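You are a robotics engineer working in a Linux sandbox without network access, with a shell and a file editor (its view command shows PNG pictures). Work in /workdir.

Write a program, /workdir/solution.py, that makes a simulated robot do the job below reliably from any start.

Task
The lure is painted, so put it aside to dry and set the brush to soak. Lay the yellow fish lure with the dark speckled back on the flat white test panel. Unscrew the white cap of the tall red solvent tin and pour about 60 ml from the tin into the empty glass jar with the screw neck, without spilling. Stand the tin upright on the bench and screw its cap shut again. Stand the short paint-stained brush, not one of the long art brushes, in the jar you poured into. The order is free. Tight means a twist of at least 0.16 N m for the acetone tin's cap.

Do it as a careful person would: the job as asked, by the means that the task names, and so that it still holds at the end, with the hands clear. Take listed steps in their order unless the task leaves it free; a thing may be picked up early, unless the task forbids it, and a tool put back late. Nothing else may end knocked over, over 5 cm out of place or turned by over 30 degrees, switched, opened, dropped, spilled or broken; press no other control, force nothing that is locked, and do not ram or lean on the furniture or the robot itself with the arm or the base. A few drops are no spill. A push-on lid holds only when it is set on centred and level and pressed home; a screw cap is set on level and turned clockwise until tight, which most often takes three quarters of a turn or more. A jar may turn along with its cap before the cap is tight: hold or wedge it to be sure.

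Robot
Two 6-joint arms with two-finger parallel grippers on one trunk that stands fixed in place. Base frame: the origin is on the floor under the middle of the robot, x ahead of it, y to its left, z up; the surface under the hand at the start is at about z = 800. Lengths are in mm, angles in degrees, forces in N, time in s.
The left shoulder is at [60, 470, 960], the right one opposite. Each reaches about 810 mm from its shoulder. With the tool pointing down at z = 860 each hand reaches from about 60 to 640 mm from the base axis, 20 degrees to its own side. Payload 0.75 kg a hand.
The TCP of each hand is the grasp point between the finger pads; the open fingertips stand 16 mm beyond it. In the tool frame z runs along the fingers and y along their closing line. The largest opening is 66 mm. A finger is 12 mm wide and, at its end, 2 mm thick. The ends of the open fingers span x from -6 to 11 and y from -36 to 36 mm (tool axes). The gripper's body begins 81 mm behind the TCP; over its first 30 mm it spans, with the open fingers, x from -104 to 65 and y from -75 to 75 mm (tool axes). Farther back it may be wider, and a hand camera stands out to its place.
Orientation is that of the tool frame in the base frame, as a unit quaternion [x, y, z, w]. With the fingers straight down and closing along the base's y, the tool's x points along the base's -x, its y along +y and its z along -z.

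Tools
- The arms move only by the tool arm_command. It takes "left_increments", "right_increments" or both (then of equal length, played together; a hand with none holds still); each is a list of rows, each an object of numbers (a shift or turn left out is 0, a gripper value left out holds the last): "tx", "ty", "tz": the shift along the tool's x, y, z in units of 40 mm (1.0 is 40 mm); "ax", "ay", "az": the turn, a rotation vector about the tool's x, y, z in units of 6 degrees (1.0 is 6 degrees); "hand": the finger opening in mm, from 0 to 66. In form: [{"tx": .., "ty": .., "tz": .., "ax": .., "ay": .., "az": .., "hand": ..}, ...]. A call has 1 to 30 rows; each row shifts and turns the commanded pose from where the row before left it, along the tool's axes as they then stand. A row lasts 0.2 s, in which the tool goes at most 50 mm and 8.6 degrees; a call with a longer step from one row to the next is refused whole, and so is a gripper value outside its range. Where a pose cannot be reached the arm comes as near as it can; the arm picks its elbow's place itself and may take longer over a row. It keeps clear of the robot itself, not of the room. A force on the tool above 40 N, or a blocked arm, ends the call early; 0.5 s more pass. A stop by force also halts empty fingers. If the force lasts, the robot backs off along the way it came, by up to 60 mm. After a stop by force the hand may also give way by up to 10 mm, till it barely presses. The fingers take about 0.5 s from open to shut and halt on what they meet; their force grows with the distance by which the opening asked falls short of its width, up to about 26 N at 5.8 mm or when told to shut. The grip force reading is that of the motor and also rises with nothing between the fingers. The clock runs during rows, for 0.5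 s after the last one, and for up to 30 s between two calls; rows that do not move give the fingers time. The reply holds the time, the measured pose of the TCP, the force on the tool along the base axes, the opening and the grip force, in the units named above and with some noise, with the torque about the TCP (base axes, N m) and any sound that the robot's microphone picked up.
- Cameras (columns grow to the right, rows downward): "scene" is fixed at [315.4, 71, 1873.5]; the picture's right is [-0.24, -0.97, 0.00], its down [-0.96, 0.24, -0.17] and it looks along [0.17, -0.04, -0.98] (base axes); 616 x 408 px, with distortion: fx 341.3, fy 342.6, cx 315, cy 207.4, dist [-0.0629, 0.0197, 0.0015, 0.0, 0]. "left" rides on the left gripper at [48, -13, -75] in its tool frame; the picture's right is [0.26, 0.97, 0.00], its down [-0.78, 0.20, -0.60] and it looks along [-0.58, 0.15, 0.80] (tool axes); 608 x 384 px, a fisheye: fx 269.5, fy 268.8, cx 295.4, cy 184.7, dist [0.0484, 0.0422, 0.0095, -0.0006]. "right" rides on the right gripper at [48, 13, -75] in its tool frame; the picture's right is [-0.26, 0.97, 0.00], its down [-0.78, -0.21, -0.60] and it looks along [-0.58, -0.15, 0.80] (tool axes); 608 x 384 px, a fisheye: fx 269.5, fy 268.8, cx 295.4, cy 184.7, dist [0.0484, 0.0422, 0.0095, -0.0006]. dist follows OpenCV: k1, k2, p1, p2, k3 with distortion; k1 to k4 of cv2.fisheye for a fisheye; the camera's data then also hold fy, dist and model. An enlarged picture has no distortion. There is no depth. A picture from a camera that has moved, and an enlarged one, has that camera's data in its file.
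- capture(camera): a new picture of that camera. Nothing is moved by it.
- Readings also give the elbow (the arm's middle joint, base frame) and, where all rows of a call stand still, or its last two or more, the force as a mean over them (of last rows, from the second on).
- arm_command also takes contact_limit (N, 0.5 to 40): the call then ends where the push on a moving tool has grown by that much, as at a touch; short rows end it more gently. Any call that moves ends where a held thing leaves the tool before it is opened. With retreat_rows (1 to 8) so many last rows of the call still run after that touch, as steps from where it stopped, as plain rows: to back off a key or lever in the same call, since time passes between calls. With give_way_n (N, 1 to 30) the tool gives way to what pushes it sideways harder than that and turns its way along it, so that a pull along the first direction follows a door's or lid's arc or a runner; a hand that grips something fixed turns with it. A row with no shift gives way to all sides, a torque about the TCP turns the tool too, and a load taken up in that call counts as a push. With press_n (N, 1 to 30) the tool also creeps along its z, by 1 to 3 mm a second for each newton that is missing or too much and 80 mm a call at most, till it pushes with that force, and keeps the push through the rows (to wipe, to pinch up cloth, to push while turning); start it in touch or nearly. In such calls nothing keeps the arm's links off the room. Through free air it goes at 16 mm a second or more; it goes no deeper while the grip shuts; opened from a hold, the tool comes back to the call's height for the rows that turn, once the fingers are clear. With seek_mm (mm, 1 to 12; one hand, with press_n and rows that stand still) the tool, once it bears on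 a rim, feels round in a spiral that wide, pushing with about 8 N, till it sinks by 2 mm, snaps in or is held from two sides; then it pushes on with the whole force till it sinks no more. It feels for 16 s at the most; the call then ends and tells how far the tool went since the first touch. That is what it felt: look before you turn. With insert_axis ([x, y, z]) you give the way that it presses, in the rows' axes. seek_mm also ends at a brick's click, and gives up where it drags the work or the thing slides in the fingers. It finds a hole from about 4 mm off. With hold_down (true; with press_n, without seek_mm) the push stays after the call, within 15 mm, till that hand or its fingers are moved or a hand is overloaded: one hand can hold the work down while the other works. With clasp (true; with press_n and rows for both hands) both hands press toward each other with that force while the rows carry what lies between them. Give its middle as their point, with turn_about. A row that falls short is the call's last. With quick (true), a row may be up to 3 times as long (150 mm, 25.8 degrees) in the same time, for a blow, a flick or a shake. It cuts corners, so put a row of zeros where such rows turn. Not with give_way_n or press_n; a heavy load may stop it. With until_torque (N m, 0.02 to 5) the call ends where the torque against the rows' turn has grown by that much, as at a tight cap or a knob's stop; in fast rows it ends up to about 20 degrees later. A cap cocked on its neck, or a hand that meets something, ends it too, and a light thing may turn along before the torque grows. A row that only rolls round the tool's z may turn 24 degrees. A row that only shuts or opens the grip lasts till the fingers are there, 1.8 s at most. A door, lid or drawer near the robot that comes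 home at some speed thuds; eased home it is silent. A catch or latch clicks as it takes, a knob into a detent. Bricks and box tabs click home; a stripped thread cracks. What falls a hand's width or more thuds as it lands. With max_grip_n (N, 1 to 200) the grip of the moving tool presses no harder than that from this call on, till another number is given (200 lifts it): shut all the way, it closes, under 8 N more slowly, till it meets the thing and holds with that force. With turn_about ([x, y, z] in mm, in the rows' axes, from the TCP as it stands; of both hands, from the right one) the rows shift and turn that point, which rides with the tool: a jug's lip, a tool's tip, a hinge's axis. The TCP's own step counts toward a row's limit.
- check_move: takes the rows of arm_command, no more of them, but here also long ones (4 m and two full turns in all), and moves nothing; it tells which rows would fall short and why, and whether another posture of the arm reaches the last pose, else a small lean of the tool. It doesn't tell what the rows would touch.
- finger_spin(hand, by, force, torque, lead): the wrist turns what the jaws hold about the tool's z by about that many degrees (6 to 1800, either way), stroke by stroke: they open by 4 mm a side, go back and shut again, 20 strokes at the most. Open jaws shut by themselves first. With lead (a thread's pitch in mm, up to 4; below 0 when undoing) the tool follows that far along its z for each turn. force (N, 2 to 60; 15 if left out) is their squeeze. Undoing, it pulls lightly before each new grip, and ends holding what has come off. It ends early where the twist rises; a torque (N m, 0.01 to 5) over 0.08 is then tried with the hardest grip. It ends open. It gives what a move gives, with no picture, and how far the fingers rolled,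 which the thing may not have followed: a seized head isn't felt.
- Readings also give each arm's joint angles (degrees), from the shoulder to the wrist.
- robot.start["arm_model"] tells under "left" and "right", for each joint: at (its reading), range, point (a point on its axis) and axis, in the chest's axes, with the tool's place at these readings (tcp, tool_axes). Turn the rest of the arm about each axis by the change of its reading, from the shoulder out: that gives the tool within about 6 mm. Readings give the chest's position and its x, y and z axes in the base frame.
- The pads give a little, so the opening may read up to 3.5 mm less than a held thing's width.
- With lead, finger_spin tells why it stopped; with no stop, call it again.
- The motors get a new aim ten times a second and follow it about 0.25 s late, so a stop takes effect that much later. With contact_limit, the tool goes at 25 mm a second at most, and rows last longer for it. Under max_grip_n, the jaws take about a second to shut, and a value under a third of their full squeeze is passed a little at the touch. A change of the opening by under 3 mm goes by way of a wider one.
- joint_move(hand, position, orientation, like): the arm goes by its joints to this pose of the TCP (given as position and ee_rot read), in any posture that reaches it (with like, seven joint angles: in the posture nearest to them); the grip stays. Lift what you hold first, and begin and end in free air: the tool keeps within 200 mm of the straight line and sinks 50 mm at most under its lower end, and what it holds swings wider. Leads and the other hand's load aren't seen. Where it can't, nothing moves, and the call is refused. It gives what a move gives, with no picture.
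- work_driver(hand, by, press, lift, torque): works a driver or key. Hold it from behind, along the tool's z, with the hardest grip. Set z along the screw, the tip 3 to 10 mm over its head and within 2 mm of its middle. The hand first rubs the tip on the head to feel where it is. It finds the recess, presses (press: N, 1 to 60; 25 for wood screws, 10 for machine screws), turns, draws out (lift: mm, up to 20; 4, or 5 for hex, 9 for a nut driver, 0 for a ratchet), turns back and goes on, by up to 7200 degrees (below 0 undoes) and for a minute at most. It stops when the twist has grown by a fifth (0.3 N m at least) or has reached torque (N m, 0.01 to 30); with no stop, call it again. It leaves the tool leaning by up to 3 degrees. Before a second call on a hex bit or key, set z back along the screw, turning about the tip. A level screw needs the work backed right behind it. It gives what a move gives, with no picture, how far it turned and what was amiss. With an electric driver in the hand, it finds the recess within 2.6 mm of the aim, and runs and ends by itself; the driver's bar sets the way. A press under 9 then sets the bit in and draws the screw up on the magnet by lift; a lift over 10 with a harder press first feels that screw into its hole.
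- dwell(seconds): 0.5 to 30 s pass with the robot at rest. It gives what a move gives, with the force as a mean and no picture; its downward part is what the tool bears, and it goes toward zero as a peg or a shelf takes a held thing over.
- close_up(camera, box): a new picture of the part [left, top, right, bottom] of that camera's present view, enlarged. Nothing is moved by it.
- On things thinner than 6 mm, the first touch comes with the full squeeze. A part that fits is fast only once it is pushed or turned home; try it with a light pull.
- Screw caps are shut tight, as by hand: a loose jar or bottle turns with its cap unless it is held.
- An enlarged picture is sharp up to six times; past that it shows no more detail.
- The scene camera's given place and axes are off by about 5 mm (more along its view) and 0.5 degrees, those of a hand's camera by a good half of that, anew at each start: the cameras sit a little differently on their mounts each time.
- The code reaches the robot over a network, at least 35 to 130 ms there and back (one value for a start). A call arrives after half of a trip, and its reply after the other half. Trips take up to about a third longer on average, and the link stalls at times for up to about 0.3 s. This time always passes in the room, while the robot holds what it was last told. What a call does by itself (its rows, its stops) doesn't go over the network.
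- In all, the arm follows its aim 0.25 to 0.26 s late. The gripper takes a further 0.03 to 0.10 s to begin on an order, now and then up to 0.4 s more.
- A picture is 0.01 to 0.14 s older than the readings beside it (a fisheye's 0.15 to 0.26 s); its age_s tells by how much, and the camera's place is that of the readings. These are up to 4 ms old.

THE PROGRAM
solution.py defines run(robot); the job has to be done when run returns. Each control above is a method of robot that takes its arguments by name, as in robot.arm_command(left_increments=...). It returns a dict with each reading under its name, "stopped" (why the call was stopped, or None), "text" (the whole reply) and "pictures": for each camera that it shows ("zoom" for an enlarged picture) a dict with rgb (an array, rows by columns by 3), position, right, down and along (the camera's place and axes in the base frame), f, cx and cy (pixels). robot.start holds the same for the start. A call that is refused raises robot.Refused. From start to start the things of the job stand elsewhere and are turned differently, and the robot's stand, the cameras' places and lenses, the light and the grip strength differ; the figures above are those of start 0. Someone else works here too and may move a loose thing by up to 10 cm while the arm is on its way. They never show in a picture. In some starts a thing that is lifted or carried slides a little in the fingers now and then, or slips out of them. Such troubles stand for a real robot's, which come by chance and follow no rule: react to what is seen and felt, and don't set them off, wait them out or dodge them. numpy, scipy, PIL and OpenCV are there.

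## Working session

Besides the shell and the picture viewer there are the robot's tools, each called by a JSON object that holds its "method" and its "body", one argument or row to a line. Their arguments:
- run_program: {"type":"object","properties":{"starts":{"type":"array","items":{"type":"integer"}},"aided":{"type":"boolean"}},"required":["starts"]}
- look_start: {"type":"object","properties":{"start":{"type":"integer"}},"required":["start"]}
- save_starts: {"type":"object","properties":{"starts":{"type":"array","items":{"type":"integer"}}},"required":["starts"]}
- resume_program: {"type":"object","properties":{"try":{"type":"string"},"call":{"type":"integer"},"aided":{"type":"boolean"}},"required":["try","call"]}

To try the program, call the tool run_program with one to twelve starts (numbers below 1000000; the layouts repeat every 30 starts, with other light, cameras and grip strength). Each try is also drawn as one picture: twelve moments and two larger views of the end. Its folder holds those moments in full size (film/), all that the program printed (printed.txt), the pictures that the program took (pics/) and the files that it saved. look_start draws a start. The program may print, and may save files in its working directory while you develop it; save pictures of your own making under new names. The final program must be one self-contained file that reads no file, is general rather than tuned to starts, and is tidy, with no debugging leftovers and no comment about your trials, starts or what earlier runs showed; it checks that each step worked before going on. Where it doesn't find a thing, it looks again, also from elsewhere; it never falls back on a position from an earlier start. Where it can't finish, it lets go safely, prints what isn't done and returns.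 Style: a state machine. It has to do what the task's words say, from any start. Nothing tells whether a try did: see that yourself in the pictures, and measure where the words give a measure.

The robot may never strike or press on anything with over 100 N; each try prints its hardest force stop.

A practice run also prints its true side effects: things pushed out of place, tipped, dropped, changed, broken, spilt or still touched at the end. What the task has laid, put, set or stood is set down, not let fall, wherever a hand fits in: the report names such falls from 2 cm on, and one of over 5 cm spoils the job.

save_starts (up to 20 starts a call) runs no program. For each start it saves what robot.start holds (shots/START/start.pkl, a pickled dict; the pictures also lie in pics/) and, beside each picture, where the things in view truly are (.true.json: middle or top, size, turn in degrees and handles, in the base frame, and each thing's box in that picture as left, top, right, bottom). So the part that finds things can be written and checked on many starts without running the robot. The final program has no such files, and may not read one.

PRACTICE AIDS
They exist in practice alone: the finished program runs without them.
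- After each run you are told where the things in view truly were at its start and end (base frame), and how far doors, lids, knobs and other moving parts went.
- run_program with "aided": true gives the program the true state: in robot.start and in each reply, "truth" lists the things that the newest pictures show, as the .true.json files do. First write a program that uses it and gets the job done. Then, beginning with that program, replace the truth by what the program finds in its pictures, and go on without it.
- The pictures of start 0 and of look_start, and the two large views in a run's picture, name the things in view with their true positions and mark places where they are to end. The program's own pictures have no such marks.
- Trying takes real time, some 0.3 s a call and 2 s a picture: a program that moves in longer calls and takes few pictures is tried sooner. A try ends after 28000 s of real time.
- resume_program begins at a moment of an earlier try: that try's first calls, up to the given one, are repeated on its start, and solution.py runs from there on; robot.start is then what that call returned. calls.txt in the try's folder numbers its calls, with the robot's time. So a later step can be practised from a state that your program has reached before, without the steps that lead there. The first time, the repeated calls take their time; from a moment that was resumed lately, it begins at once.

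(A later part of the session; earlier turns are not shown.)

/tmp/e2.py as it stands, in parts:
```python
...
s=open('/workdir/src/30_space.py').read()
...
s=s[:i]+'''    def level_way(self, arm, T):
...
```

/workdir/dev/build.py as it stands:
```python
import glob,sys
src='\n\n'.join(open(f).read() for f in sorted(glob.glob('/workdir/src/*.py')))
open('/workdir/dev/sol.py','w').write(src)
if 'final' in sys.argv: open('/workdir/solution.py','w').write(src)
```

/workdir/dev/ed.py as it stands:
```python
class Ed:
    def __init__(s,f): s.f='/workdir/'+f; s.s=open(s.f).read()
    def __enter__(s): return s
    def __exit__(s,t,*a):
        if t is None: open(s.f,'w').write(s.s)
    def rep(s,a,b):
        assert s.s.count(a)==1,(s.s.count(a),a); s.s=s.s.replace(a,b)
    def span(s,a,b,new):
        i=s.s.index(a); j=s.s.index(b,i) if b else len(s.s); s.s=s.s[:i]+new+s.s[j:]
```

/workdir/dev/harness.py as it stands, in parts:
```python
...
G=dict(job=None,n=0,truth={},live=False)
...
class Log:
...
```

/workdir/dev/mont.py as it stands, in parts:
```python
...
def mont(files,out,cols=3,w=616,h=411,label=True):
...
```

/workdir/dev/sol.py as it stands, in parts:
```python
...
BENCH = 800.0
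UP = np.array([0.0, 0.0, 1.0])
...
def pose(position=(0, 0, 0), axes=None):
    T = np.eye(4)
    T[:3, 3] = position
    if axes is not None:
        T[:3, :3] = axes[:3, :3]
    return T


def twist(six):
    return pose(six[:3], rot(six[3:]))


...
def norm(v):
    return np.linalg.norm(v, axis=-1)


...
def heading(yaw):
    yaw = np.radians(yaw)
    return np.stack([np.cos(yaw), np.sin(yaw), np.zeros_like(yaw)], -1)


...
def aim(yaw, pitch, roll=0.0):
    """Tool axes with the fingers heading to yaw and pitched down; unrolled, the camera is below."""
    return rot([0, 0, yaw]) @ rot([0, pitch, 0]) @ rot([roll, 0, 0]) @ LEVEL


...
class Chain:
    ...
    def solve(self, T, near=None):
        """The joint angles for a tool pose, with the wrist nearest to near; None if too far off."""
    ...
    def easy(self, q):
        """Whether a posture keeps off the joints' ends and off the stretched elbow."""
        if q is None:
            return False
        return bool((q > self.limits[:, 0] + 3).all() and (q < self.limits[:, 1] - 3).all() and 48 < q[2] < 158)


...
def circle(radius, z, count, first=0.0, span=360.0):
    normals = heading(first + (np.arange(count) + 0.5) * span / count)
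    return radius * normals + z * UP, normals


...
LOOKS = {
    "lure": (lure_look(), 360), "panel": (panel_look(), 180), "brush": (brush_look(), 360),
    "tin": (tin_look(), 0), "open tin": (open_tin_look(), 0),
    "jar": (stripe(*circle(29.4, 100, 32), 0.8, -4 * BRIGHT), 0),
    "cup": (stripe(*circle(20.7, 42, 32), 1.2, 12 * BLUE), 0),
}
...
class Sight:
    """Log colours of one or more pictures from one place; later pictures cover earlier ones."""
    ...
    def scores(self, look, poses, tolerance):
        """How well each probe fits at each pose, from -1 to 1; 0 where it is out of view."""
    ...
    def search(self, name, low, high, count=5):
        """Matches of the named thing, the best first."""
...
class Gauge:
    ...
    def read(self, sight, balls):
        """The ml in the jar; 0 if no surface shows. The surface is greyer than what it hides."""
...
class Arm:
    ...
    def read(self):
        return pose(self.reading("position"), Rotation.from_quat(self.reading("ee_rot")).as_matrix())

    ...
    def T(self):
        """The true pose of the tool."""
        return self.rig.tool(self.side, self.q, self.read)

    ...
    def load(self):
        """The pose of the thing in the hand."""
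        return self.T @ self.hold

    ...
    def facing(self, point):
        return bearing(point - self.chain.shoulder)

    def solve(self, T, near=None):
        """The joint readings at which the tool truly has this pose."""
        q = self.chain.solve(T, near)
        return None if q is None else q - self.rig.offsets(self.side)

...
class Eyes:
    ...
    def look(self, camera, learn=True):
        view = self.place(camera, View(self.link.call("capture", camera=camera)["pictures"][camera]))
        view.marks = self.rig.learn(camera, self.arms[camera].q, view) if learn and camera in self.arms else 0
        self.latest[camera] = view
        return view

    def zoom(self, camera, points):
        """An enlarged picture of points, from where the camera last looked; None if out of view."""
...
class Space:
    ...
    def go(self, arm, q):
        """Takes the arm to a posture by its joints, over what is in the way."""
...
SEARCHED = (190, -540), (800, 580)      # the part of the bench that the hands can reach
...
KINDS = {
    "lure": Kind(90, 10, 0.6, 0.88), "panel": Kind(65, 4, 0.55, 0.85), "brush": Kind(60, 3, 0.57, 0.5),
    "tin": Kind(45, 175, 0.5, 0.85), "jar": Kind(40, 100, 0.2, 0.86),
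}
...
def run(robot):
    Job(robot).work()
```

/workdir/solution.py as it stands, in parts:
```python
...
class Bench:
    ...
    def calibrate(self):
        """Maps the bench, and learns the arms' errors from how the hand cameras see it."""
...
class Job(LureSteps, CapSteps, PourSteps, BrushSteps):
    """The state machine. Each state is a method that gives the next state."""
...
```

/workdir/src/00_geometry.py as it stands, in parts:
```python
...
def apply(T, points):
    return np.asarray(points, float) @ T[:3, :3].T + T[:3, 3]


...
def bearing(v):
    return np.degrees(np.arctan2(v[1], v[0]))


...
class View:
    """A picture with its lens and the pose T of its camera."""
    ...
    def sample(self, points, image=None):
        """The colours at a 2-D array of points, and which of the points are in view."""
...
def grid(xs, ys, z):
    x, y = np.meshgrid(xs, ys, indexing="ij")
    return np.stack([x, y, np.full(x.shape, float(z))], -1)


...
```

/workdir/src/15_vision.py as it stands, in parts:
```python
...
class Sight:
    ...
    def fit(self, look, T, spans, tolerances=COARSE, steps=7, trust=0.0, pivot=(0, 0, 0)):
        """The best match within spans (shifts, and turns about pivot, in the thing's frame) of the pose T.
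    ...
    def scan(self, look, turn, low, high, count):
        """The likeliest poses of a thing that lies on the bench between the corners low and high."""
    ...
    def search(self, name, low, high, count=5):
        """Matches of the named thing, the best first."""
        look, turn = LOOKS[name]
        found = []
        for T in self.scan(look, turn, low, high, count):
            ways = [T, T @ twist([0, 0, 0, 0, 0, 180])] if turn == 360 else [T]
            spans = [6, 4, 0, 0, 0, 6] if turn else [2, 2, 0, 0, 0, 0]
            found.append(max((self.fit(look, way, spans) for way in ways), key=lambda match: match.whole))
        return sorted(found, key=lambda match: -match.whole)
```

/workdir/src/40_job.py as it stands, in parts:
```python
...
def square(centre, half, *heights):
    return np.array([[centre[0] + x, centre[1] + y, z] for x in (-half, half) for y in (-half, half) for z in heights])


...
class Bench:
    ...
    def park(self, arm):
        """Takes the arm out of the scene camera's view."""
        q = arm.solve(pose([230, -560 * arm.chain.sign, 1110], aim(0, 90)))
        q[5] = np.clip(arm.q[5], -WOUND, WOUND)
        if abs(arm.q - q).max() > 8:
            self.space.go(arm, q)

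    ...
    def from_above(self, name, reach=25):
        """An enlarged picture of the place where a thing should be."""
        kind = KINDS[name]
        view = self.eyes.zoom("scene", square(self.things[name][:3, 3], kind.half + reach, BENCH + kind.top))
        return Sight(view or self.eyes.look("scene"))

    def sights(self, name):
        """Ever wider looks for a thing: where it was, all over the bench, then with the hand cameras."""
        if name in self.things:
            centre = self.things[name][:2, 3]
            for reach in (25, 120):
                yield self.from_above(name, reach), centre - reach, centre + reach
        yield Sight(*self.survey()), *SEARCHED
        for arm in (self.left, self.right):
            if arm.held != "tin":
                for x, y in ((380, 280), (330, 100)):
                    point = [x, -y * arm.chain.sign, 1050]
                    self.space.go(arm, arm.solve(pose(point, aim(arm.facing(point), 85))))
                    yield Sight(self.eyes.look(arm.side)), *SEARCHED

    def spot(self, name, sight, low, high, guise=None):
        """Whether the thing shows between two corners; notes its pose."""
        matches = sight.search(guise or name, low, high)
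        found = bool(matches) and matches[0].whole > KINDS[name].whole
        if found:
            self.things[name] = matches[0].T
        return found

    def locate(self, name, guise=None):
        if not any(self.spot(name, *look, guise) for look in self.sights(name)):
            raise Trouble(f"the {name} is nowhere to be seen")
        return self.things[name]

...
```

```bash
cd /workdir; ls runs/045_start131/pics | head -50 | tr '\n' ' '; cat dev/data.py; cat dev/t2.py; sed -n 1,60p src/10_rig.py
```

```text
000_left.json 000_left.png 000_right.json 000_right.png 000_scene.json 000_scene.png 009_scene.json 009_scene.png 010_zoom.json 010_zoom.png 011_zoom.json 011_zoom.png 012_zoom.json 012_zoom.png 013_zoom.json 013_zoom.png 014_zoom.json 014_zoom.png 015_zoom.json 015_zoom.png 016_zoom.json 016_zoom.png 017_zoom.json 017_zoom.png 020_left.json 020_left.png 022_left.json 022_left.png 025_left.json 025_left.png 027_left.json 027_left.png 030_left.json 030_left.png 034_right.json 034_right.png 037_right.json 037_right.png 042_right.json 042_right.png 045_right.json 045_right.png 047_right.json 047_right.png 050_scene.json 050_scene.png 051_zoom.json 051_zoom.png 052_zoom.json 052_zoom.png from exp import *
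import glob
NAMES={'lure':'yellow zander lure','panel':'white test panel','tin':'acetone tin','cap':"acetone tin's cap",'jar':'waste paint jar','brush':'stained paint brush'}
def survey(d):
    L=readlog(d); views=[]; T={}; ALL=[]
    for n,k,r,_ in L[:12]:
        if n in('capture','close_up') and k['camera']=='scene': views.append(View(list(r['pictures'].values())[0]))
        for t in r.get('truth',[]):
            T[t['name']]=t
            if t not in ALL: ALL.append(t)
    return views,{k:T[v] for k,v in NAMES.items()},ALL
def mosaic(views,P):
    out=np.zeros(P.shape,np.float32)
    for v in views:
        c,s=v.sample(P); out[s]=c[s]
    return out
def tpose(t): return pose(t['centre'],rot([0,0,t['yaw']]))
def show(rows,f='m'):
    cv2.imwrite('/workdir/view/%s.png'%f,np.vstack([np.hstack(r) for r in rows]).clip(0,255).astype(np.uint8)[...,::-1])
from data import *
for d in sorted(glob.glob('/workdir/runs/013*')):
    V,T,A=survey(d); S=Sight(*V); out=d[-2:]; t0=time.time()
    for n in ('lure','panel','tin','jar','brush'):
        f=S.search(n,(200,-520),(800,560)); e=f[0][0][:2,3]-T[n]['centre'][:2]
        per=LOOKS[n][1]
        out+=' | %s %.2f/%.2f %3.0f %3.0f %s'%(n,f[0][1],max([x[1] for x in f[1:] if norm(x[0][:2,3]-f[0][0][:2,3])>60]+[0]),*e,'%2.0f'%((bearing(f[0][0][:,0])-T[n]['yaw']+per/2)%per-per/2) if per else '')
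    f=S.search('cup',(200,-520),(800,560),8); cups=np.array([t['centre'] for t in A if 'cup' in t['name']])
    print(out,['%.2f%s'%(s,'*' if norm(cups[:,:2]-P[:2,3]).min()<20 else P[:2,3].round()) for P,s in f[2:5]],'%.1f'%(time.time()-t0))
# ---------------------------------------------------------------- self-calibration

def texture(colours, seen):
    """Fine detail of a picture, free of its brightness and colour cast."""
    level = np.log(colours + 12)
    detail = (blur(level, 1.1, seen) - blur(level, 3.2, seen)) * seen[..., None]
    return detail / np.sqrt(1 + (detail ** 2).sum(-1, keepdims=True) / 0.12 ** 2)


def robot_mask(rgb):
    """The broad dark parts of a hand camera's picture: fingers, arms and the floor."""
    red = blur(rgb[..., 0], 1.5)
    dark = (red < 0.45 * np.percentile(red, 80)).astype(np.uint8)
    return grow(cv2.morphologyEx(dark, cv2.MORPH_OPEN, np.ones((13, 13))), 4)


class BenchMap:
    """The bench top as the scene camera sees it, for matching the hand cameras' pictures."""

    STEP, PATCH = 1.25, 8

    def __init__(self, views):
        self.given = views[0].given
        self.cells = grid(np.arange(200, 900, self.STEP), np.arange(-620, 620, self.STEP), BENCH)
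        self.detail = np.zeros(self.cells.shape, np.float32)
        for view in views:
            colours, seen = view.sample(self.cells)
            inner = shrink(seen, 2)
            self.detail[inner] = texture(colours, seen)[inner]

    def world(self, cells, error):
        """Where cells of the map truly lie, given the error of the scene camera's pose."""
        T = self.given @ twist(error)
        d = (cells - self.given[:3, 3]) @ (self.given[:3, :3] @ T[:3, :3].T)
        return T[:3, 3] + d * ((BENCH - T[2, 3]) / d[..., 2])[..., None]

    def matches(self, view, error, doubt, choices):
        """Pairs of a ray of the view and a cell that looks alike, within doubt degrees of it."""
        h, height = self.PATCH, view.eye[2] - BENCH
        coarse = self.world(self.cells[::8, ::8], error)
        sharp = norm(coarse - view.eye) ** 2 < 6 * height * view.f[0]
        rows, columns = np.nonzero(sharp & view.holds(view.project(coarse)))
        if len(rows) < 20:
            return np.zeros((0, 3)), np.zeros((0, 3))
        top, left = 8 * rows.min(), 8 * columns.min()
        points = self.world(self.cells[top:8 * rows.max() + 8, left:8 * columns.max() + 8], error)
        layers, seen = view.sample(points, np.dstack([view.rgb, robot_mask(view.rgb)]))
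        spread = norm(points - view.eye) ** 2 / height
        seen &= (layers[..., 3] < 0.1) & (spread < 6 * view.f[0])
        detail = texture(layers[..., :3], seen)
        corner = sum(cv2.cornerMinEigenVal(detail[..., c].copy(), 7) for c in range(3)) * shrink(seen, 5)
        corner *= shrink(np.ones_like(seen), h + 1)
        spots = np.argwhere((corner == cv2.dilate(corner, np.ones((13, 13)))) & (corner > 0))
        rays, cells, used = [], [], {}
        for i, j in spots[np.argsort(-corner[spots[:, 0], spots[:, 1]])]:
            block = (i // 50, j // 50)
            used[block] = used.get(block, 0) + 1
            if used[block] > 4:
                continue
            reach = int(min(90, 6 + np.radians(doubt) * spread[i, j]) / self.STEP) + h
```

```bash
cd /workdir && cat runs/045_start131/pics/010_zoom.json; echo; grep -n "class View" -A32 src/00_geometry.py; cat > dev/surv.py <<'E'
"""first surveys of all whole runs, with the true places"""
import sys,glob,json,re,pickle,os; sys.path.insert(0,'/workdir/dev')
from fv import *
def pic(f):
    d=json.load(open(f[:-4]+'.json')); d['rgb']=cv2.imread(f)[...,::-1].copy(); v=View(d); v.T=v.given; return v
def survey(run):
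    fs=sorted(glob.glob('/workdir/runs/%s/pics/*.png'%run))[3:12]
    assert 'scene' in fs[0] and all('zoom' in f for f in fs[1:]),fs
    return [pic(f) for f in fs]
E
cat > dev/t40.py <<'E'
from surv import *
V=survey('045_start131'); S=Sight(*V)
ms=S.search('lure',*SEARCHED)
for m in ms: print(m.T[:2,3].round(),round(bearing(m.T[:3,0])),m.whole,m.part)
im=S.sample(grid(np.arange(276,476,.4),np.arange(202,402,.4),810))[0]; im=(np.exp(im)-8).clip(0,255).astype(np.uint8)[...,::-1].copy()
im2=im.copy(); look=LOOKS['lure'][0]; T=ms[0].T; sc=S.scores(look,T[None],0.8)[0]; print(sc.round(1))
for p,c in zip(apply(T,look[:,0]),sc): cv2.circle(im2,(int((p[1]-202)/.4),int((p[0]-276)/.4)),2,(0,255,0) if c>.5 else (0,0,255),-1)
mont([im,im2],'/workdir/view/m.png',2,500,500)
E
cd dev; python3 t40.py
```

```text
{"position": [543.6, -207.8, 1837.8], "right": [0.9476, 0.3194, 0.0], "down": [0.3051, -0.9051, -0.2961], "along": [-0.0946, 0.2806, -0.9552], "f": 1606.1, "cx": 263.1, "cy": -388.7, "age_s": 0.032}
117:class View:
118-    """A picture with its lens and the pose T of its camera."""
119-
120-    def __init__(self, picture):
121-        axes = np.column_stack([picture["right"], picture["down"], picture["along"]])
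122-        self.rgb = picture["rgb"]
123-        self.given = pose(picture["position"], Rotation.from_matrix(axes).as_matrix())
124-        self.T = self.given
125-        self.f = np.array([picture["f"], picture.get("fy", picture["f"])])
126-        self.c = np.array([picture["cx"], picture["cy"]])
127-        self.k = np.array(picture.get("dist", np.zeros(5)), float)
128-        self.fisheye = picture.get("model") == "fisheye"
129-
130-    @property
131-    def eye(self):
132-        return self.T[:3, 3]
133-
134-    def project(self, points):
135-        d, k = apply(inverse(self.T), points), self.k
136-        if self.fisheye:
137-            r = np.hypot(d[..., 0], d[..., 1]) + 1e-9
138-            t = np.minimum(np.arctan2(r, d[..., 2]), 1.6)
139-            u = t * t
140-            xy = d[..., :2] * (t * (1 + u * (k[0] + u * (k[1] + u * (k[2] + u * k[3])))) / r)[..., None]
141-        else:
142-            depth = np.maximum(d[..., 2], 1.0)
143-            x, y = d[..., 0] / depth, d[..., 1] / depth
144-            u = x * x + y * y
145-            g = 1 + u * (k[0] + u * (k[1] + u * k[4]))
146-            xy = np.stack([x * g + 2 * k[2] * x * y + k[3] * (u + 2 * x * x),
147-                           y * g + 2 * k[3] * x * y + k[2] * (u + 2 * y * y)], -1)
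148-        return xy * self.f + self.c
149-
[367. 311.] -174 0.5300882528281323 0.9882972708110261
[671. 444.] 9 0.2768329435101097 0.9799887072357637
[677. 409.] 173 0.2675887086748773 0.9849631966622053
[603. 416.] 159 0.1967041666421856 0.9018734039662712
[761. 499.] 164 0.0890156680864791 0.97318357625627
[ 0.1  0.4  0.7  0.8  0.8  0.8  0.6  0.7  0.5 -0.1 -0.1  0.4  0.2  0.3
 -0.1  1.   0.1  0.1  0.9  1.   1.   1.   1.   1.   1.   1.   1.   1.
  1.   0.1  1.   1.   1.   1.   1. ]
```

View /workdir/view/m.png

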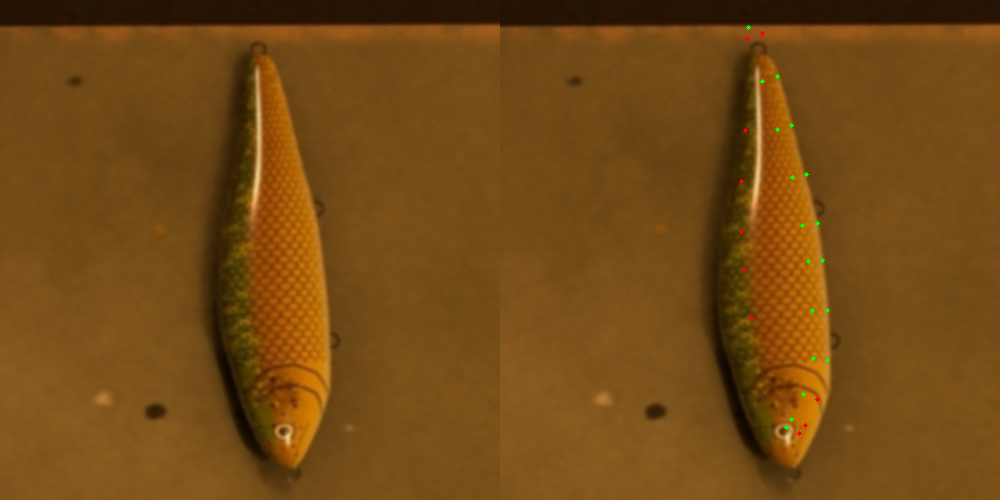

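```bash
cd /workdir && cat > dev/t41.py <<'E'
from surv import *
from multiprocessing import Pool
import time
TR={}
for f in sorted(glob.glob('/workdir/runs/*/out.txt')):
    l=open(f).readline(); k=int(f.split('start')[-1].split('/')[0])
    d={m[1]:np.array(m[2].split(','),int) for m in re.finditer(r' (lure|panel|tin|cap|jar|brush)\[([-\d,]+)\]',l)}
    if len(d)==6 and 'calibrate' in open(f).read(2000): TR[k%30]=d
def one(run):
    try: V=survey(run)
    except Exception: return None
    S=Sight(*V); T=TR.get(int(run.split('start')[-1])%30); out={}
    if T is None: return None
    for n in KINDS:
        t0=time.time(); ms=S.search(n,*SEARCHED)
        near=[m for m in ms if norm(m.T[:2,3]-T[n][:2])<45]; far=[m for m in ms if norm(m.T[:2,3]-T[n][:2])>=45]
        out[n]=(near[0].whole if near else -1,far[0].whole if far else -1,near[0].T if near else None,time.time()-t0)
    return run,out
if __name__=='__main__':
    runs={d.split('start')[-1]:d.split('/')[-1] for d in sorted(glob.glob('/workdir/runs/*')) if d.split('/')[-1][:3] in ('021','026','032','033','035','036','037','042','045') or d.split('/')[-1][:3]>'045'}
    R=[r for r in Pool(2).map(one,list(runs.values())) if r]; pickle.dump(R,open('/tmp/%s.pkl'%sys.argv[1],'wb')); print(len(R),len(TR))
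    for n in KINDS:
        print(n,KINDS[n].whole,'t%.1f'%np.mean([r[1][n][3] for r in R]),'true',' '.join('%.2f(%s)'%(r[1][n][0],r[0][9:]) for r in sorted(R,key=lambda r:r[1][n][0])[:8]),'| false',' '.join('%.2f'%r[1][n][1] for r in sorted(R,key=lambda r:-r[1][n][1])[:6]))
E
cd dev; time python3 t41.py old
```

```text
104 30
lure 0.6 t1.2 true 0.52(104) 0.53(131) 0.74(7) 0.79(129) 0.80(122) 0.81(88) 0.82(77) 0.83(124) | false 0.44 0.43 0.42 0.41 0.40 0.40
panel 0.55 t0.5 true 0.95(91) 0.96(62) 0.97(1) 0.97(8) 0.97(92) 0.98(128) 0.98(77) 0.98(68) | false 0.43 0.34 0.33 0.33 0.32 0.32
brush 0.57 t0.8 true -1.00(90) -1.00(130) 0.58(13) 0.60(119) 0.65(93) 0.68(74) 0.68(89) 0.69(28) | false 0.56 0.51 0.50 0.48 0.48 0.48
tin 0.5 t0.5 true 0.82(112) 0.82(74) 0.89(22) 0.90(117) 0.91(114) 0.91(119) 0.91(89) 0.91(29) | false 0.64 0.58 0.47 0.47 0.47 0.46
jar 0.2 t0.5 true 0.36(114) 0.39(7) 0.44(118) 0.45(50) 0.58(87) 0.58(65) 0.58(82) 0.63(80) | false 0.03 0.02 0.01 0.00 0.00 0.00
real	3m15.539s
user	5m21.838s
sys	0m44.690s
```

```bash
cd /workdir && cat > dev/t42.py <<'E'
from t41 import *
R=dict(pickle.load(open('/tmp/%s.pkl'%sys.argv[1],'rb'))); ims=[]
for a in sys.argv[2:]:
    n,k=a.split(':'); run=[r for r in R if r.endswith('start'+k)][0]
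    S=Sight(*survey(run)); c=TR[int(k)%30][n]; h=100 if n=='lure' else 80; st=2*h/380; z=KINDS[n].top
    im=S.sample(grid(c[0]+np.arange(-h,h,st),c[1]+np.arange(-h,h,st),800+z))[0]; im=np.exp(im)-8; im=(im*100/np.median(im[...,1])).clip(0,255).astype(np.uint8)[...,::-1].copy()
    look=LOOKS[n][0]; T=R[run][n][2]
    if T is not None:
        for p,s in zip(apply(T,look[:,0]),S.scores(look,T[None],1.2)[0]): cv2.circle(im,(int((p[1]-c[1]+h)/st),int((p[0]-c[0]+h)/st)),2,(0,255,0) if s>.5 else (0,0,255),-1)
    cv2.putText(im,a+' %.2f'%R[run][n][0],(3,16),0,0.6,(255,0,255),2); ims.append(im)
mont(ims,'/workdir/view/m.png',4,380,380)
E
cd dev; python3 t42.py old lure:104 lure:7 lure:129 brush:90 brush:130 brush:13 brush:119 brush:93
```

```text
(no output)
```

View /workdir/view/m.png

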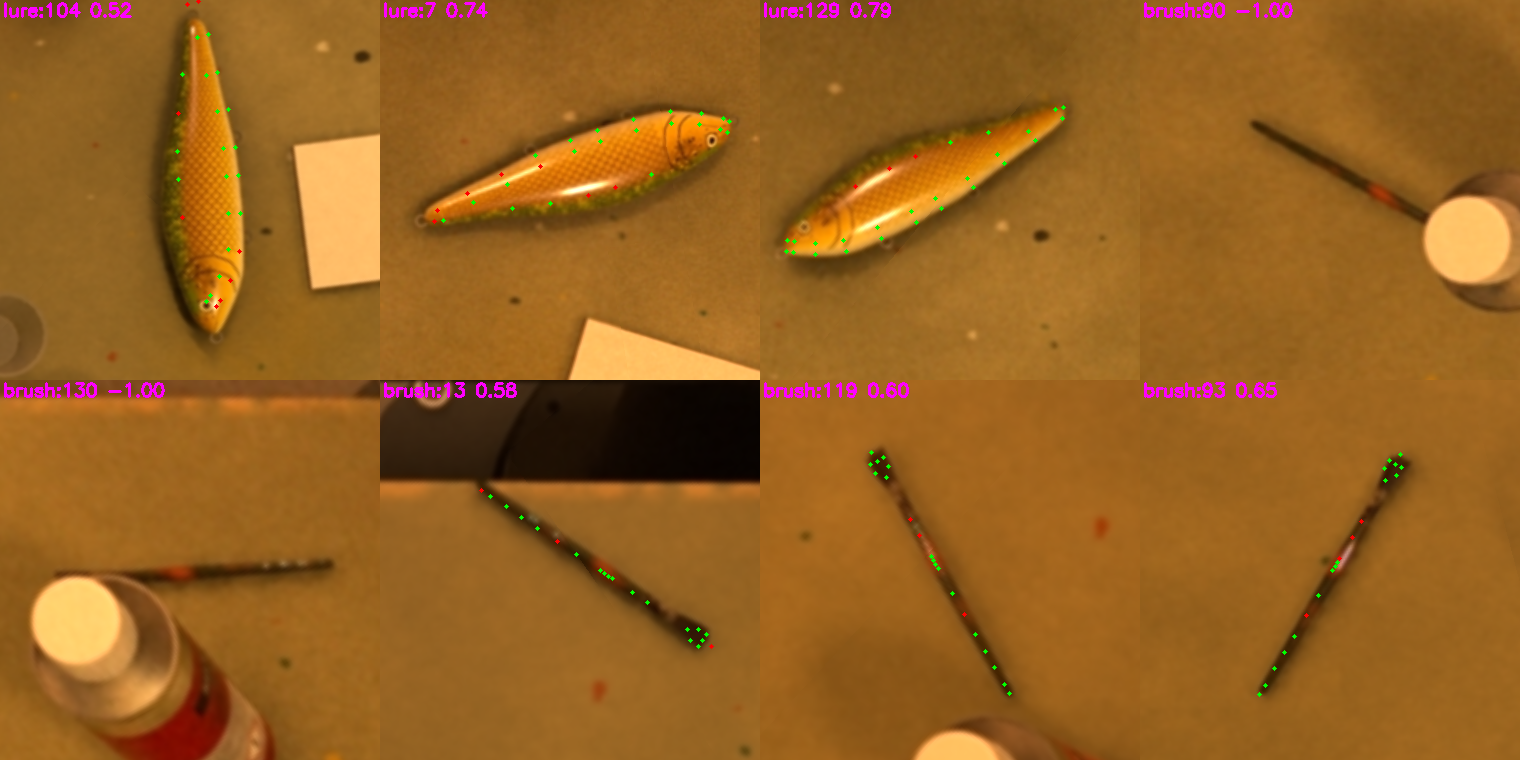

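```bash
cd /workdir && python3 - <<'E'
import sys; sys.path.insert(0,'dev')
from ed import Ed
with Ed('src/15_vision.py') as e:
    e.rep('''        found = []
        for T in self.scan(look, turn, low, high, count):
            ways = [T, T @ twist([0, 0, 0, 0, 0, 180])] if turn == 360 else [T]
            spans = [6, 4, 0, 0, 0, 6] if turn else [2, 2, 0, 0, 0, 0]
            found.append(max((self.fit(look, way, spans) for way in ways), key=lambda match: match.whole))''',
'''        ways = [twist([x, 0, 0, 0, 0, yaw]) for x in (0, -13, 13) for yaw in (0, 180)][:6 if turn == 360 else 1]
        spans = [6, 4, 0, 0, 0, 6] if turn else [2, 2, 0, 0, 0, 0]
        found = []
        for T in self.scan(look, turn, low, high, count):
            found.append(max((self.fit(look, T @ way, spans) for way in ways), key=lambda match: match.whole))''')
with Ed('src/40_job.py') as e:
    e.span('    def sights(self, name):','    def spot(','''    def from_hand(self, arm, point):
        """A picture from the arm's camera, with an enlarged one of a point's surroundings; None if out of reach."""
        yaw = arm.facing(point)
        q = arm.solve(pose(point - 105 * heading(yaw) + 250 * UP, aim(yaw, 75)))
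        if arm.held == "tin" or not arm.chain.easy(q):
            return None
        self.space.go(arm, q)
        views = self.eyes.look(arm.side), self.eyes.zoom(arm.side, square(point, 100, point[2]))
        self.park(arm)
        return Sight(*filter(None, views))

    def sights(self, name, guise=None):
        """Ever wider looks for a thing: where it was, all over the bench, then at likely places from the hands."""
        if name in self.things:
            centre = self.things[name][:2, 3]
            for reach in (25, 120):
                yield self.from_above(name, reach), centre - reach, centre + reach
        overview = Sight(*self.survey())
        yield overview, *SEARCHED
        hints = [match.T[:2, 3] for match in overview.search(guise or name, *SEARCHED)[:3]]
        for x, y in hints + [(400, 300), (380, 100), (380, -100), (400, -300)]:
            sight = self.from_hand(self.left if y > 0 else self.right, np.array([x, y, BENCH + KINDS[name].top]))
            if sight:
                yield sight, *SEARCHED

''')
    e.rep('for look in self.sights(name)):','for look in self.sights(name, guise)):')
E
python3 dev/build.py; cat dev/x6.py | head -30; cd dev; time python3 t41.py new; python3 - <<'E'
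import pickle,numpy as np
a,b=[dict(pickle.load(open('/tmp/%s.pkl'%n,'rb'))) for n in ('old','new')]
for n in ('lure','brush'):
    for r in a:
        if a[r][n][2] is not None and b[r][n][2] is not None:
            d=np.linalg.inv(a[r][n][2])@b[r][n][2]
            if np.linalg.norm(d[:2,3])>2 or d[0,0]<.99: print(n,r,d[:2,3].round(1),d[0,0].round(2),round(a[r][n][0],2),round(b[r][n][0],2))
E
```

```text
from harness import *
def exp(J):
    A=J.right
    J.eyes.look('right',learn=False)
    J.park(J.left)
    for h in (97,110,125,138):
        J.release(A,60)
        A.move(pose(at_height(A.T[:3,3],BENCH+h),A.T),speed=40)
        J.clasp(A,'tin',J.things['tin'],30,55)
        J.eyes.look('right',learn=False)
    J.let_go_of_tin()
    J.from_above('tin'); J.from_above('tin',120)
104 30
lure 0.6 t1.5 true 0.74(7) 0.79(129) 0.80(122) 0.81(88) 0.82(77) 0.83(124) 0.83(109) 0.84(85) | false 0.44 0.43 0.42 0.41 0.40 0.40
panel 0.55 t0.5 true 0.95(91) 0.96(62) 0.97(1) 0.97(8) 0.97(92) 0.98(128) 0.98(77) 0.98(68) | false 0.43 0.34 0.33 0.33 0.32 0.32
brush 0.57 t1.2 true -1.00(90) -1.00(130) 0.60(119) 0.65(93) 0.68(74) 0.68(89) 0.69(28) 0.72(61) | false 0.56 0.51 0.50 0.50 0.48 0.48
tin 0.5 t0.4 true 0.82(112) 0.82(74) 0.89(22) 0.90(117) 0.91(114) 0.91(119) 0.91(89) 0.91(29) | false 0.64 0.58 0.47 0.47 0.47 0.46
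jar 0.2 t0.4 true 0.36(114) 0.39(7) 0.44(118) 0.45(50) 0.58(87) 0.58(65) 0.58(82) 0.63(80) | false 0.03 0.02 0.01 0.00 0.00 0.00
lure 037_start104 [-11.7  -0.6] 1.0 0.52 0.85
lure 045_start131 [-11.6  -0.9] 1.0 0.53 0.9
brush 026_start13 [-3. -0.] 1.0 0.58 0.81
real	3m46.362s
user	6m25.799s
sys	0m41.428s
```

```bash
cd /workdir && cat > dev/x7.py <<'E'
from harness import *
def go(robot):
    G['live']=True; G['until']=None; G['snap']=False; J=G['job']=Job(Log(robot)); J.calibrate()
    for name in KINDS:
        p=J.things[name][:3,3]+KINDS[name].top*UP
        try: s=J.from_hand(J.left if p[1]>0 else J.right,p)
        except Trouble as e: print(name,e); continue
        if not s: print(name,'unreachable',p); continue
        out=name+':'
        for other in KINDS:
            ms=s.search(other,*SEARCHED)
            if ms and (other==name or ms[0].whole>0.7*KINDS[other].whole): out+=' %s %.2f/%.2f %s'%(other,ms[0].whole,ms[1].whole,(ms[0].T-J.things[other])[:2,3].round())
        print(out)
    for x,y in [(400, 300), (380, 100), (380, -100), (400, -300),(250,-350),(680,300)]:
        s=J.from_hand(J.left if y>0 else J.right,np.array([x,y,803.])); out='%d %d:'%(x,y)
        for other in KINDS if s else ():
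            ms=s.search(other,*SEARCHED)
            if ms and ms[0].whole>0.7*KINDS[other].whole: out+=' %s %.2f/%.2f %s'%(other,ms[0].whole,ms[1].whole,(ms[0].T-J.things[other])[:2,3].round())
        print(out,bool(s))
E
printf "import sys; sys.path.insert(0,'/workdir/dev')\nfrom x7 import go\ndef run(robot): go(robot)\n" > solution.py
```

```text
(no output)
```

{"method": "run_program", "body": {
  "starts": [119,114,131],
  "aided": true
}}

```text
start 119: the program ran to its end; ended at 189 s after 79 calls; force stops 0; side effects: none; picture: runs/046_start119/film.png
truly, at the start (base frame, mm): yellow zander lure middle [388.0, 98.0, 810.0], turned -159.0 degrees; white test panel middle [610.0, 166.0, 802.0], turned -101.0 degrees; acetone tin middle [450.0, -117.0, 886.0], turned 95.0 degrees; waste paint jar middle [519.0, -204.0, 850.0], turned -103.0 degrees; painting bench top top [695.0, 250.0, 800.0], turned -90.0 degrees; stained paint brush middle [338.0, -192.0, 803.0], turned -151.0 degrees; acetone tin's cap middle [450.0, -117.0, 965.0], turned 95.0 degrees; china pot of red paint middle [540.0, -90.0, 815.0], turned -90.0 degrees; plastic mixing cup middle [535.0, 15.0, 821.0], turned -90.0 degrees; plastic mixing cup middle [580.0, 70.0, 821.0], turned -90.0 degrees; plastic mixing cup middle [600.0, -10.0, 821.0], turned -90.0 degrees; clean stirring stick middle [625.0, -130.0, 801.0], turned -94.0 degrees
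truly, at the end (base frame, mm): yellow zander lure middle [388.0, 98.0, 810.0], turned -159.0 degrees; white test panel middle [610.0, 166.0, 802.0], turned -101.0 degrees; acetone tin middle [450.0, -117.0, 886.0], turned 95.0 degrees; waste paint jar middle [519.0, -204.0, 850.0], turned -103.0 degrees; painting bench top top [695.0, 250.0, 800.0], turned -90.0 degrees; stained paint brush middle [338.0, -192.0, 803.0], turned -151.0 degrees; sponge middle [550.0, -440.0, 816.0]
lure: lure 0.91/0.29 [ 3. -1.] tin 0.76/0.69 [-1.  1.]
panel: panel 0.99/0.99 [0. 1.] brush 0.50/0.44 [398. 205.] tin 0.54/0.43 [275. 362.]
brush: panel 0.69/0.19 [-2. -2.] brush 0.95/0.23 [ 1. -1.] tin 0.74/0.64 [-1. -1.] jar 0.23/0.00 [-1. -1.]
tin unreachable [ 450.2 -116.8  975. ]
jar: lure 0.45/0.02 [-0.  2.] brush 0.42/0.41 [393. -20.] tin 0.82/0.60 [-1.  0.] jar 0.85/0.00 [-1. -0.]
400 300: panel 0.89/0.21 [-1. -1.] tin 0.49/0.48 [ 84. -22.] True
380 100: lure 0.87/0.28 [ 3. -2.] tin 0.74/0.69 [-1.  0.] True
380 -100: panel 0.78/0.17 [-0. -2.] brush 0.43/0.29 [ 0. -1.] tin 0.76/0.47 [-1. -1.] True
400 -300: brush 0.95/0.31 [ 1. -1.] tin 0.52/0.45 [-18.  57.] jar 0.43/0.00 [-1. -2.] True
250 -350: brush 0.76/0.22 [ 1. -2.] tin 0.75/0.46 [0. 0.] True
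680 300: panel 0.98/0.98 [ 0. -1.] tin 0.58/0.52 [304. 423.] True

start 114: the program ran to its end; ended at 186 s after 83 calls; force stops 0; side effects: none; picture: runs/046_start114/film.png
truly, at the start (base frame, mm): yellow zander lure middle [400.0, 225.0, 810.0], turned 10.0 degrees; white test panel middle [612.0, 189.0, 802.0], turned -167.0 degrees; acetone tin middle [449.0, 94.0, 886.0], turned 152.0 degrees; waste paint jar middle [437.0, -234.0, 850.0], turned -72.0 degrees; painting bench top top [695.0, 250.0, 800.0], turned -90.0 degrees; stained paint brush middle [250.0, -188.0, 803.0], turned -106.0 degrees; acetone tin's cap middle [449.0, 94.0, 965.0], turned 152.0 degrees; china pot of red paint middle [540.0, -90.0, 815.0], turned -90.0 degrees; plastic mixing cup middle [535.0, 15.0, 821.0], turned -90.0 degrees; plastic mixing cup middle [600.0, -10.0, 821.0], turned -90.0 degrees
truly, at the end (base frame, mm): yellow zander lure middle [400.0, 225.0, 810.0], turned 10.0 degrees; white test panel middle [612.0, 189.0, 802.0], turned -167.0 degrees; acetone tin middle [449.0, 94.0, 886.0], turned 152.0 degrees; waste paint jar middle [437.0, -234.0, 850.0], turned -72.0 degrees; painting bench top top [695.0, 250.0, 800.0], turned -90.0 degrees; stained paint brush middle [250.0, -188.0, 803.0], turned -106.0 degrees; sponge middle [550.0, -440.0, 816.0]
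lure: lure 0.80/0.29 [ 1. -1.] panel 0.87/0.32 [2. 0.] brush 0.54/0.32 [-1. -0.] tin 0.91/0.56 [-1.  2.]
panel: panel 0.98/0.38 [0. 0.] tin 0.64/0.54 [ 1. -0.]
brush: panel 0.52/0.20 [-0. -2.] brush 0.81/0.33 [-1. -0.] tin 0.57/0.55 [-4. -3.]
tin unreachable [440.1  97.5 975. ]
jar: brush 0.45/0.36 [354. -73.] tin 0.63/0.56 [ 358. -534.] jar 0.86/0.00 [-1.  1.]
400 300: lure 0.91/0.39 [ 2. -2.] panel 0.84/0.26 [-0. -1.] tin 0.58/0.57 [207. 407.] True
380 100: lure 0.71/0.28 [ 2. -1.] brush 0.57/0.21 [-1. -1.] tin 0.78/0.71 [-1.  0.] True
380 -100: panel 0.76/0.24 [-0. -1.] tin 0.85/0.44 [-2. -2.] jar 0.69/0.00 [-0. -0.] True
400 -300: tin 0.76/0.49 [ -21. -164.] jar 0.43/0.00 [-1. -0.] True
250 -350: tin 0.63/0.61 [-90.  34.] True
680 300: tin 0.56/0.48 [308. 213.] True

start 131: the program ran to its end; ended at 178 s after 81 calls; force stops 0; side effects: none; picture: runs/046_start131/film.png
truly, at the start (base frame, mm): yellow zander lure middle [376.0, 302.0, 810.0], turned -177.0 degrees; white test panel middle [535.0, 327.0, 802.0], turned -97.0 degrees; acetone tin middle [494.0, 89.0, 886.0], turned 78.0 degrees; waste paint jar middle [482.0, -180.0, 850.0], turned 17.0 degrees; painting bench top top [745.0, 300.0, 800.0], turned -90.0 degrees; stained paint brush middle [378.0, -242.0, 803.0], turned -87.0 degrees; acetone tin's cap middle [494.0, 89.0, 965.0], turned 78.0 degrees; china pot of red paint middle [590.0, -40.0, 815.0], turned -90.0 degrees; plastic mixing cup middle [585.0, 65.0, 821.0], turned -90.0 degrees
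truly, at the end (base frame, mm): yellow zander lure middle [376.0, 302.0, 810.0], turned -177.0 degrees; white test panel middle [535.0, 327.0, 802.0], turned -97.0 degrees; acetone tin middle [494.0, 89.0, 886.0], turned 78.0 degrees; waste paint jar middle [482.0, -180.0, 850.0], turned 17.0 degrees; painting bench top top [745.0, 300.0, 800.0], turned -90.0 degrees; stained paint brush middle [378.0, -242.0, 803.0], turned -87.0 degrees
lure: lure 0.89/0.14 [ 5. -0.] panel 0.95/0.95 [1. 1.] tin 0.86/0.73 [5. 1.]
panel: panel 1.00/1.00 [0. 1.] tin 0.50/0.50 [ 28. 283.]
brush: brush 0.78/0.25 [-2.  0.] tin 0.58/0.55 [ 163. -499.] jar 0.42/0.00 [1. 0.]
tin unreachable [494.9  90.3 975. ]
jar: brush 0.42/0.27 [277.  31.] tin 0.59/0.52 [180.  26.] jar 0.93/0.00 [ 1. -1.]
400 300: lure 0.88/0.21 [5. 0.] panel 0.96/0.96 [0. 1.] tin 0.57/0.55 [  81. -314.] True
380 100: panel 0.98/0.97 [-0.  0.] brush 0.44/0.18 [193. 260.] tin 0.84/0.63 [ 2. -0.] True
380 -100: panel 0.45/0.40 [ 0. -2.] brush 0.67/0.16 [-2.  1.] tin 0.80/0.67 [1. 1.] jar 0.29/0.00 [1. 0.] True
400 -300: brush 0.69/0.28 [-1. -1.] tin 0.72/0.65 [-20. -82.] jar 0.15/0.00 [ 1. -0.] True
250 -350: brush 0.62/0.27 [-2.  1.] tin 0.50/0.50 [-207. -132.] True
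680 300: tin 0.44/0.40 [304. 267.] True
```

```bash
cd /workdir && python3 - <<'E'
import sys; sys.path.insert(0,'dev')
from ed import Ed
with Ed('src/40_job.py') as e:
    e.span('    def from_hand(self','    def spot(','''    def from_hand(self, centre, height):
        """The nearer hand's pictures of a place at some height over the bench; None if it can't go there."""
        arm, foot = self.left if centre[1] > 0 else self.right, np.r_[centre, BENCH]
        yaw = arm.facing(foot)
        q = arm.solve(pose(foot - (105 - 0.55 * height) * heading(yaw) + 250 * UP, aim(yaw, 75)))
        if arm.held == "tin" or not arm.chain.easy(q):
            return None
        self.space.go(arm, q)
        views = self.eyes.look(arm.side), self.eyes.zoom(arm.side, square(centre, 100, BENCH + height))
        self.park(arm)
        return Sight(*filter(None, views))

    def sights(self, name, guise=None):
        """Ever wider looks for a thing: where it was, all over the bench, then at likely places from the hands."""
        height, hints = KINDS[name].top, []
        if name in self.things:
            centre = self.things[name][:2, 3]
            hints.append((centre, 20))
            for reach in (25, 120):
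                yield self.from_above(name, reach), centre - reach, centre + reach
        overview = Sight(*self.survey())
        yield overview, *SEARCHED
        hints += [(match.T[:2, 3], 20) for match in overview.search(guise or name, *SEARCHED)[:2]]
        if height < 20:     # it may lie hidden behind something
            hints += [(np.array([360, y]), 160) for y in (-100, -300, 100, 300)]
        for centre, reach in hints:
            sight = self.from_hand(centre, height)
            if sight:
                yield sight, centre - reach, centre + reach

''')
E
python3 dev/build.py; for b in 035 036 042; do python3 dev/sm.py $b | grep done | cut -d'|' -f1 | cut -c1-80; done | head -24; for s in 100 107 112 113 114 115 116 117 118 119 120 121; do awk '/STATE stand_tin/ && g {exit} /GAUGE/{ if ($2!="[0.0,") {g=1; printf "%s@%s ", $2,$5}}' runs/042_start$s/out.txt | tr -d '[,'; echo; done
```

```text
73 done 5 ml 15@86 20@87 42@89 50@89 53@89 62@89 58@85 
74 done 5 ml 15@87 32@88 45@89 55@89 58@90 58@85 
75 done 5 ml 24@87 30@88 48@90 56@90 57@90 58@86 
76 done 5 ml 29@88 40@89 45@90 53@90 64@90 60@86 
77 done 5 ml 15@87 38@88 40@89 52@90 65@90 61@86 
78 done 0 ml  
79 done 5 ml 24@87 33@88 48@89 58@90 58@86 
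80 done 5 ml 22@87 37@88 48@89 52@89 61@89 56@86 
81 done 5 ml 25@88 37@89 46@90 55@90 61@91 58@86 
82 done 5 ml 19@87 32@88 46@90 58@90 52@86 59@90 63@86 
83 done 5 ml 18@87 37@88 41@89 55@90 63@90 61@86 
84 done 5 ml 22@87 38@88 42@89 45@90 65@91 62@86 
65 done 5 ml 23@87 37@88 43@88 55@89 64@90 62@86 
78 done 5 ml 19@87 28@88 43@90 53@90 68@90 59@86 
85 done 5 ml 24@87 32@88 46@89 58@90 56@85 
86 done 5 ml 29@87 31@87 41@89 52@90 58@90 58@86 
87 done 5 ml 18@87 42@88 44@89 56@90 60@90 58@86 
88 done 5 ml 23@87 33@88 49@90 54@90 58@90 61@86 
89 done 5 ml 25@87 31@88 44@89 51@89 62@90 61@86 
90 done 5 ml 25@87 36@88 48@88 57@89 52@85 59@89 62@85 
91 done 5 ml 21@87 35@88 38@89 53@90 62@91 61@87 
92 done 5 ml 12@87 31@88 44@89 50@89 54@90 62@90 61@86 
93 done 5 ml 22@87 34@88 46@89 55@89 66@90 63@86 
94 done 5 ml 25@87 39@88 43@88 46@89 59@90 59@86 
22.6@86.9 33.1@88.0 47.2@89.6 51.8@89.5 59.2@90.1 60.6@86.0 
21.9@86.9 31.4@87.9 45.8@89.3 55.7@89.7 63.5@90.1 64.2@86.2 
7.8@85.5 23.6@87.0 37.4@88.5 46.9@89.0 58.9@89.3 56.1@85.4 
21.9@87.0 30.0@88.3 46.5@89.8 54.6@89.8 56.8@90.4 65.2@90.4 64.5@86.6 
22.2@87.2 37.4@88.2 49.7@88.9 52.2@89.0 56.4@89.8 65.6@89.8 60.6@85.5 
28.9@86.9 30.0@87.5 42.3@89.0 45.5@89.4 56.8@89.8 70.5@90.8 65.6@86.1 
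22.6@86.9 33.5@88.0 52.9@89.3 56.4@89.8 67.0@89.8 61.7@86.0 
15.5@87.0 30.7@88.5 46.2@89.5 56.1@90.0 60.3@90.0 59.6@85.9 
11.3@85.5 16.9@86.7 30.3@88.3 46.2@89.5 53.9@89.9 63.5@90.1 59.9@86.2 
26.1@87.2 30.0@87.7 39.5@89.1 49.7@90.1 63.5@90.2 61.0@86.0 
26.1@86.9 34.2@87.6 45.5@88.8 55.0@89.4 58.5@89.4 57.5@85.3 
19.7@87.3 38.8@88.6 47.6@88.6 47.2@89.1 57.1@90.1 56.4@86.0 
```

```bash
cd /workdir && ls runs/045_start133/pics | grep png | tr '\n' ' ' | sed 's/.png//g'; echo; sed -n '150,200p' runs/045_start133/calls.txt | cut -c1-60 | tr '\n' ';'
```

```text
000_left 000_right 000_scene 009_scene 010_zoom 011_zoom 012_zoom 013_zoom 014_zoom 015_zoom 016_zoom 017_zoom 020_left 022_left 025_left 027_left 030_left 034_right 037_right 040_right 042_right 045_right 048_zoom 049_zoom 053_left 057_left 073_zoom 074_zoom 075_zoom 081_right 083_right 090_right 093_right 095_right 097_right 115_left 117_left 131_left 144_zoom 145_right 147_right 149_right 151_right 153_right 155_right 157_right 161_zoom 163_left 164_zoom 165_zoom 168_zoom 169_zoom 171_zoom 172_zoom 174_zoom 175_zoom 177_zoom 178_zoom 180_zoom 181_zoom 183_zoom 184_zoom 187_zoom 188_zoom 190_zoom 191_zoom 193_zoom 195_zoom 197_zoom 199_zoom 200_zoom 203_zoom 205_zoom 211_right 213_right 215_right 217_right 219_right 221_right 223_right 236_left 262_left 273_left 294_zoom 295_zoom 296_zoom 297_zoom 300_right 315_zoom 322_zoom 
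150 243.1 s close_up;151 245.0 s arm_command;152 245.1 s close_up;153 245.2 s close_up;154 247.1 s arm_command;155 247.2 s close_up;156 247.4 s close_up;157 249.3 s arm_command;158 249.4 s close_up;159 249.6 s close_up;160 251.4 s arm_command;161 251.5 s close_up;162 251.7 s close_up;163 253.5 s arm_command;164 253.6 s close_up;165 255.3 s arm_command;166 255.4 s close_up;167 257.1 s arm_command;168 257.2 s close_up;169 258.7 s arm_command;170 258.8 s close_up;171 259.0 s close_up;172 260.7 s arm_command;173 260.8 s close_up;174 263.5 s arm_command;175 263.6 s close_up;176 265.9 s arm_command;177 270.0 s arm_command;178 276.6 s arm_command;179 277.4 s arm_command;180 278.0 s capture;181 279.1 s arm_command;182 279.2 s capture;183 281.0 s arm_command;184 281.1 s capture;185 282.7 s arm_command;186 282.8 s capture;187 284.5 s arm_command;188 284.6 s capture;189 286.2 s arm_command;190 286.3 s capture;191 287.7 s arm_command;192 287.9 s capture;193 289.2 s arm_command;194 290.0 s arm_command;195 290.8 s arm_command;196 291.6 s arm_command;197 292.4 s arm_command;198 293.2 s arm_command;199 294.9 s arm_command;200 296.1 s arm_command;
```

```bash
cd /workdir; python3 dev/build.py final; awk 'length>120' solution.py; python3 -c "import solution"; cp solution.py old/final_047.py; cp -r src old/src_047; python3 - <<'E'
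import ast,re
s=open('/workdir/solution.py').read(); t=ast.parse(s)
names=[n.name for n in ast.walk(t) if isinstance(n,(ast.FunctionDef,ast.ClassDef))]+[x.id for n in ast.walk(t) if isinstance(n,ast.Assign) for tt in n.targets for x in ast.walk(tt) if isinstance(x,ast.Name)]
print([n for n in set(names) if len(re.findall(r'\b%s\b'%n,s))<2])
E
```

```text
['run']
```

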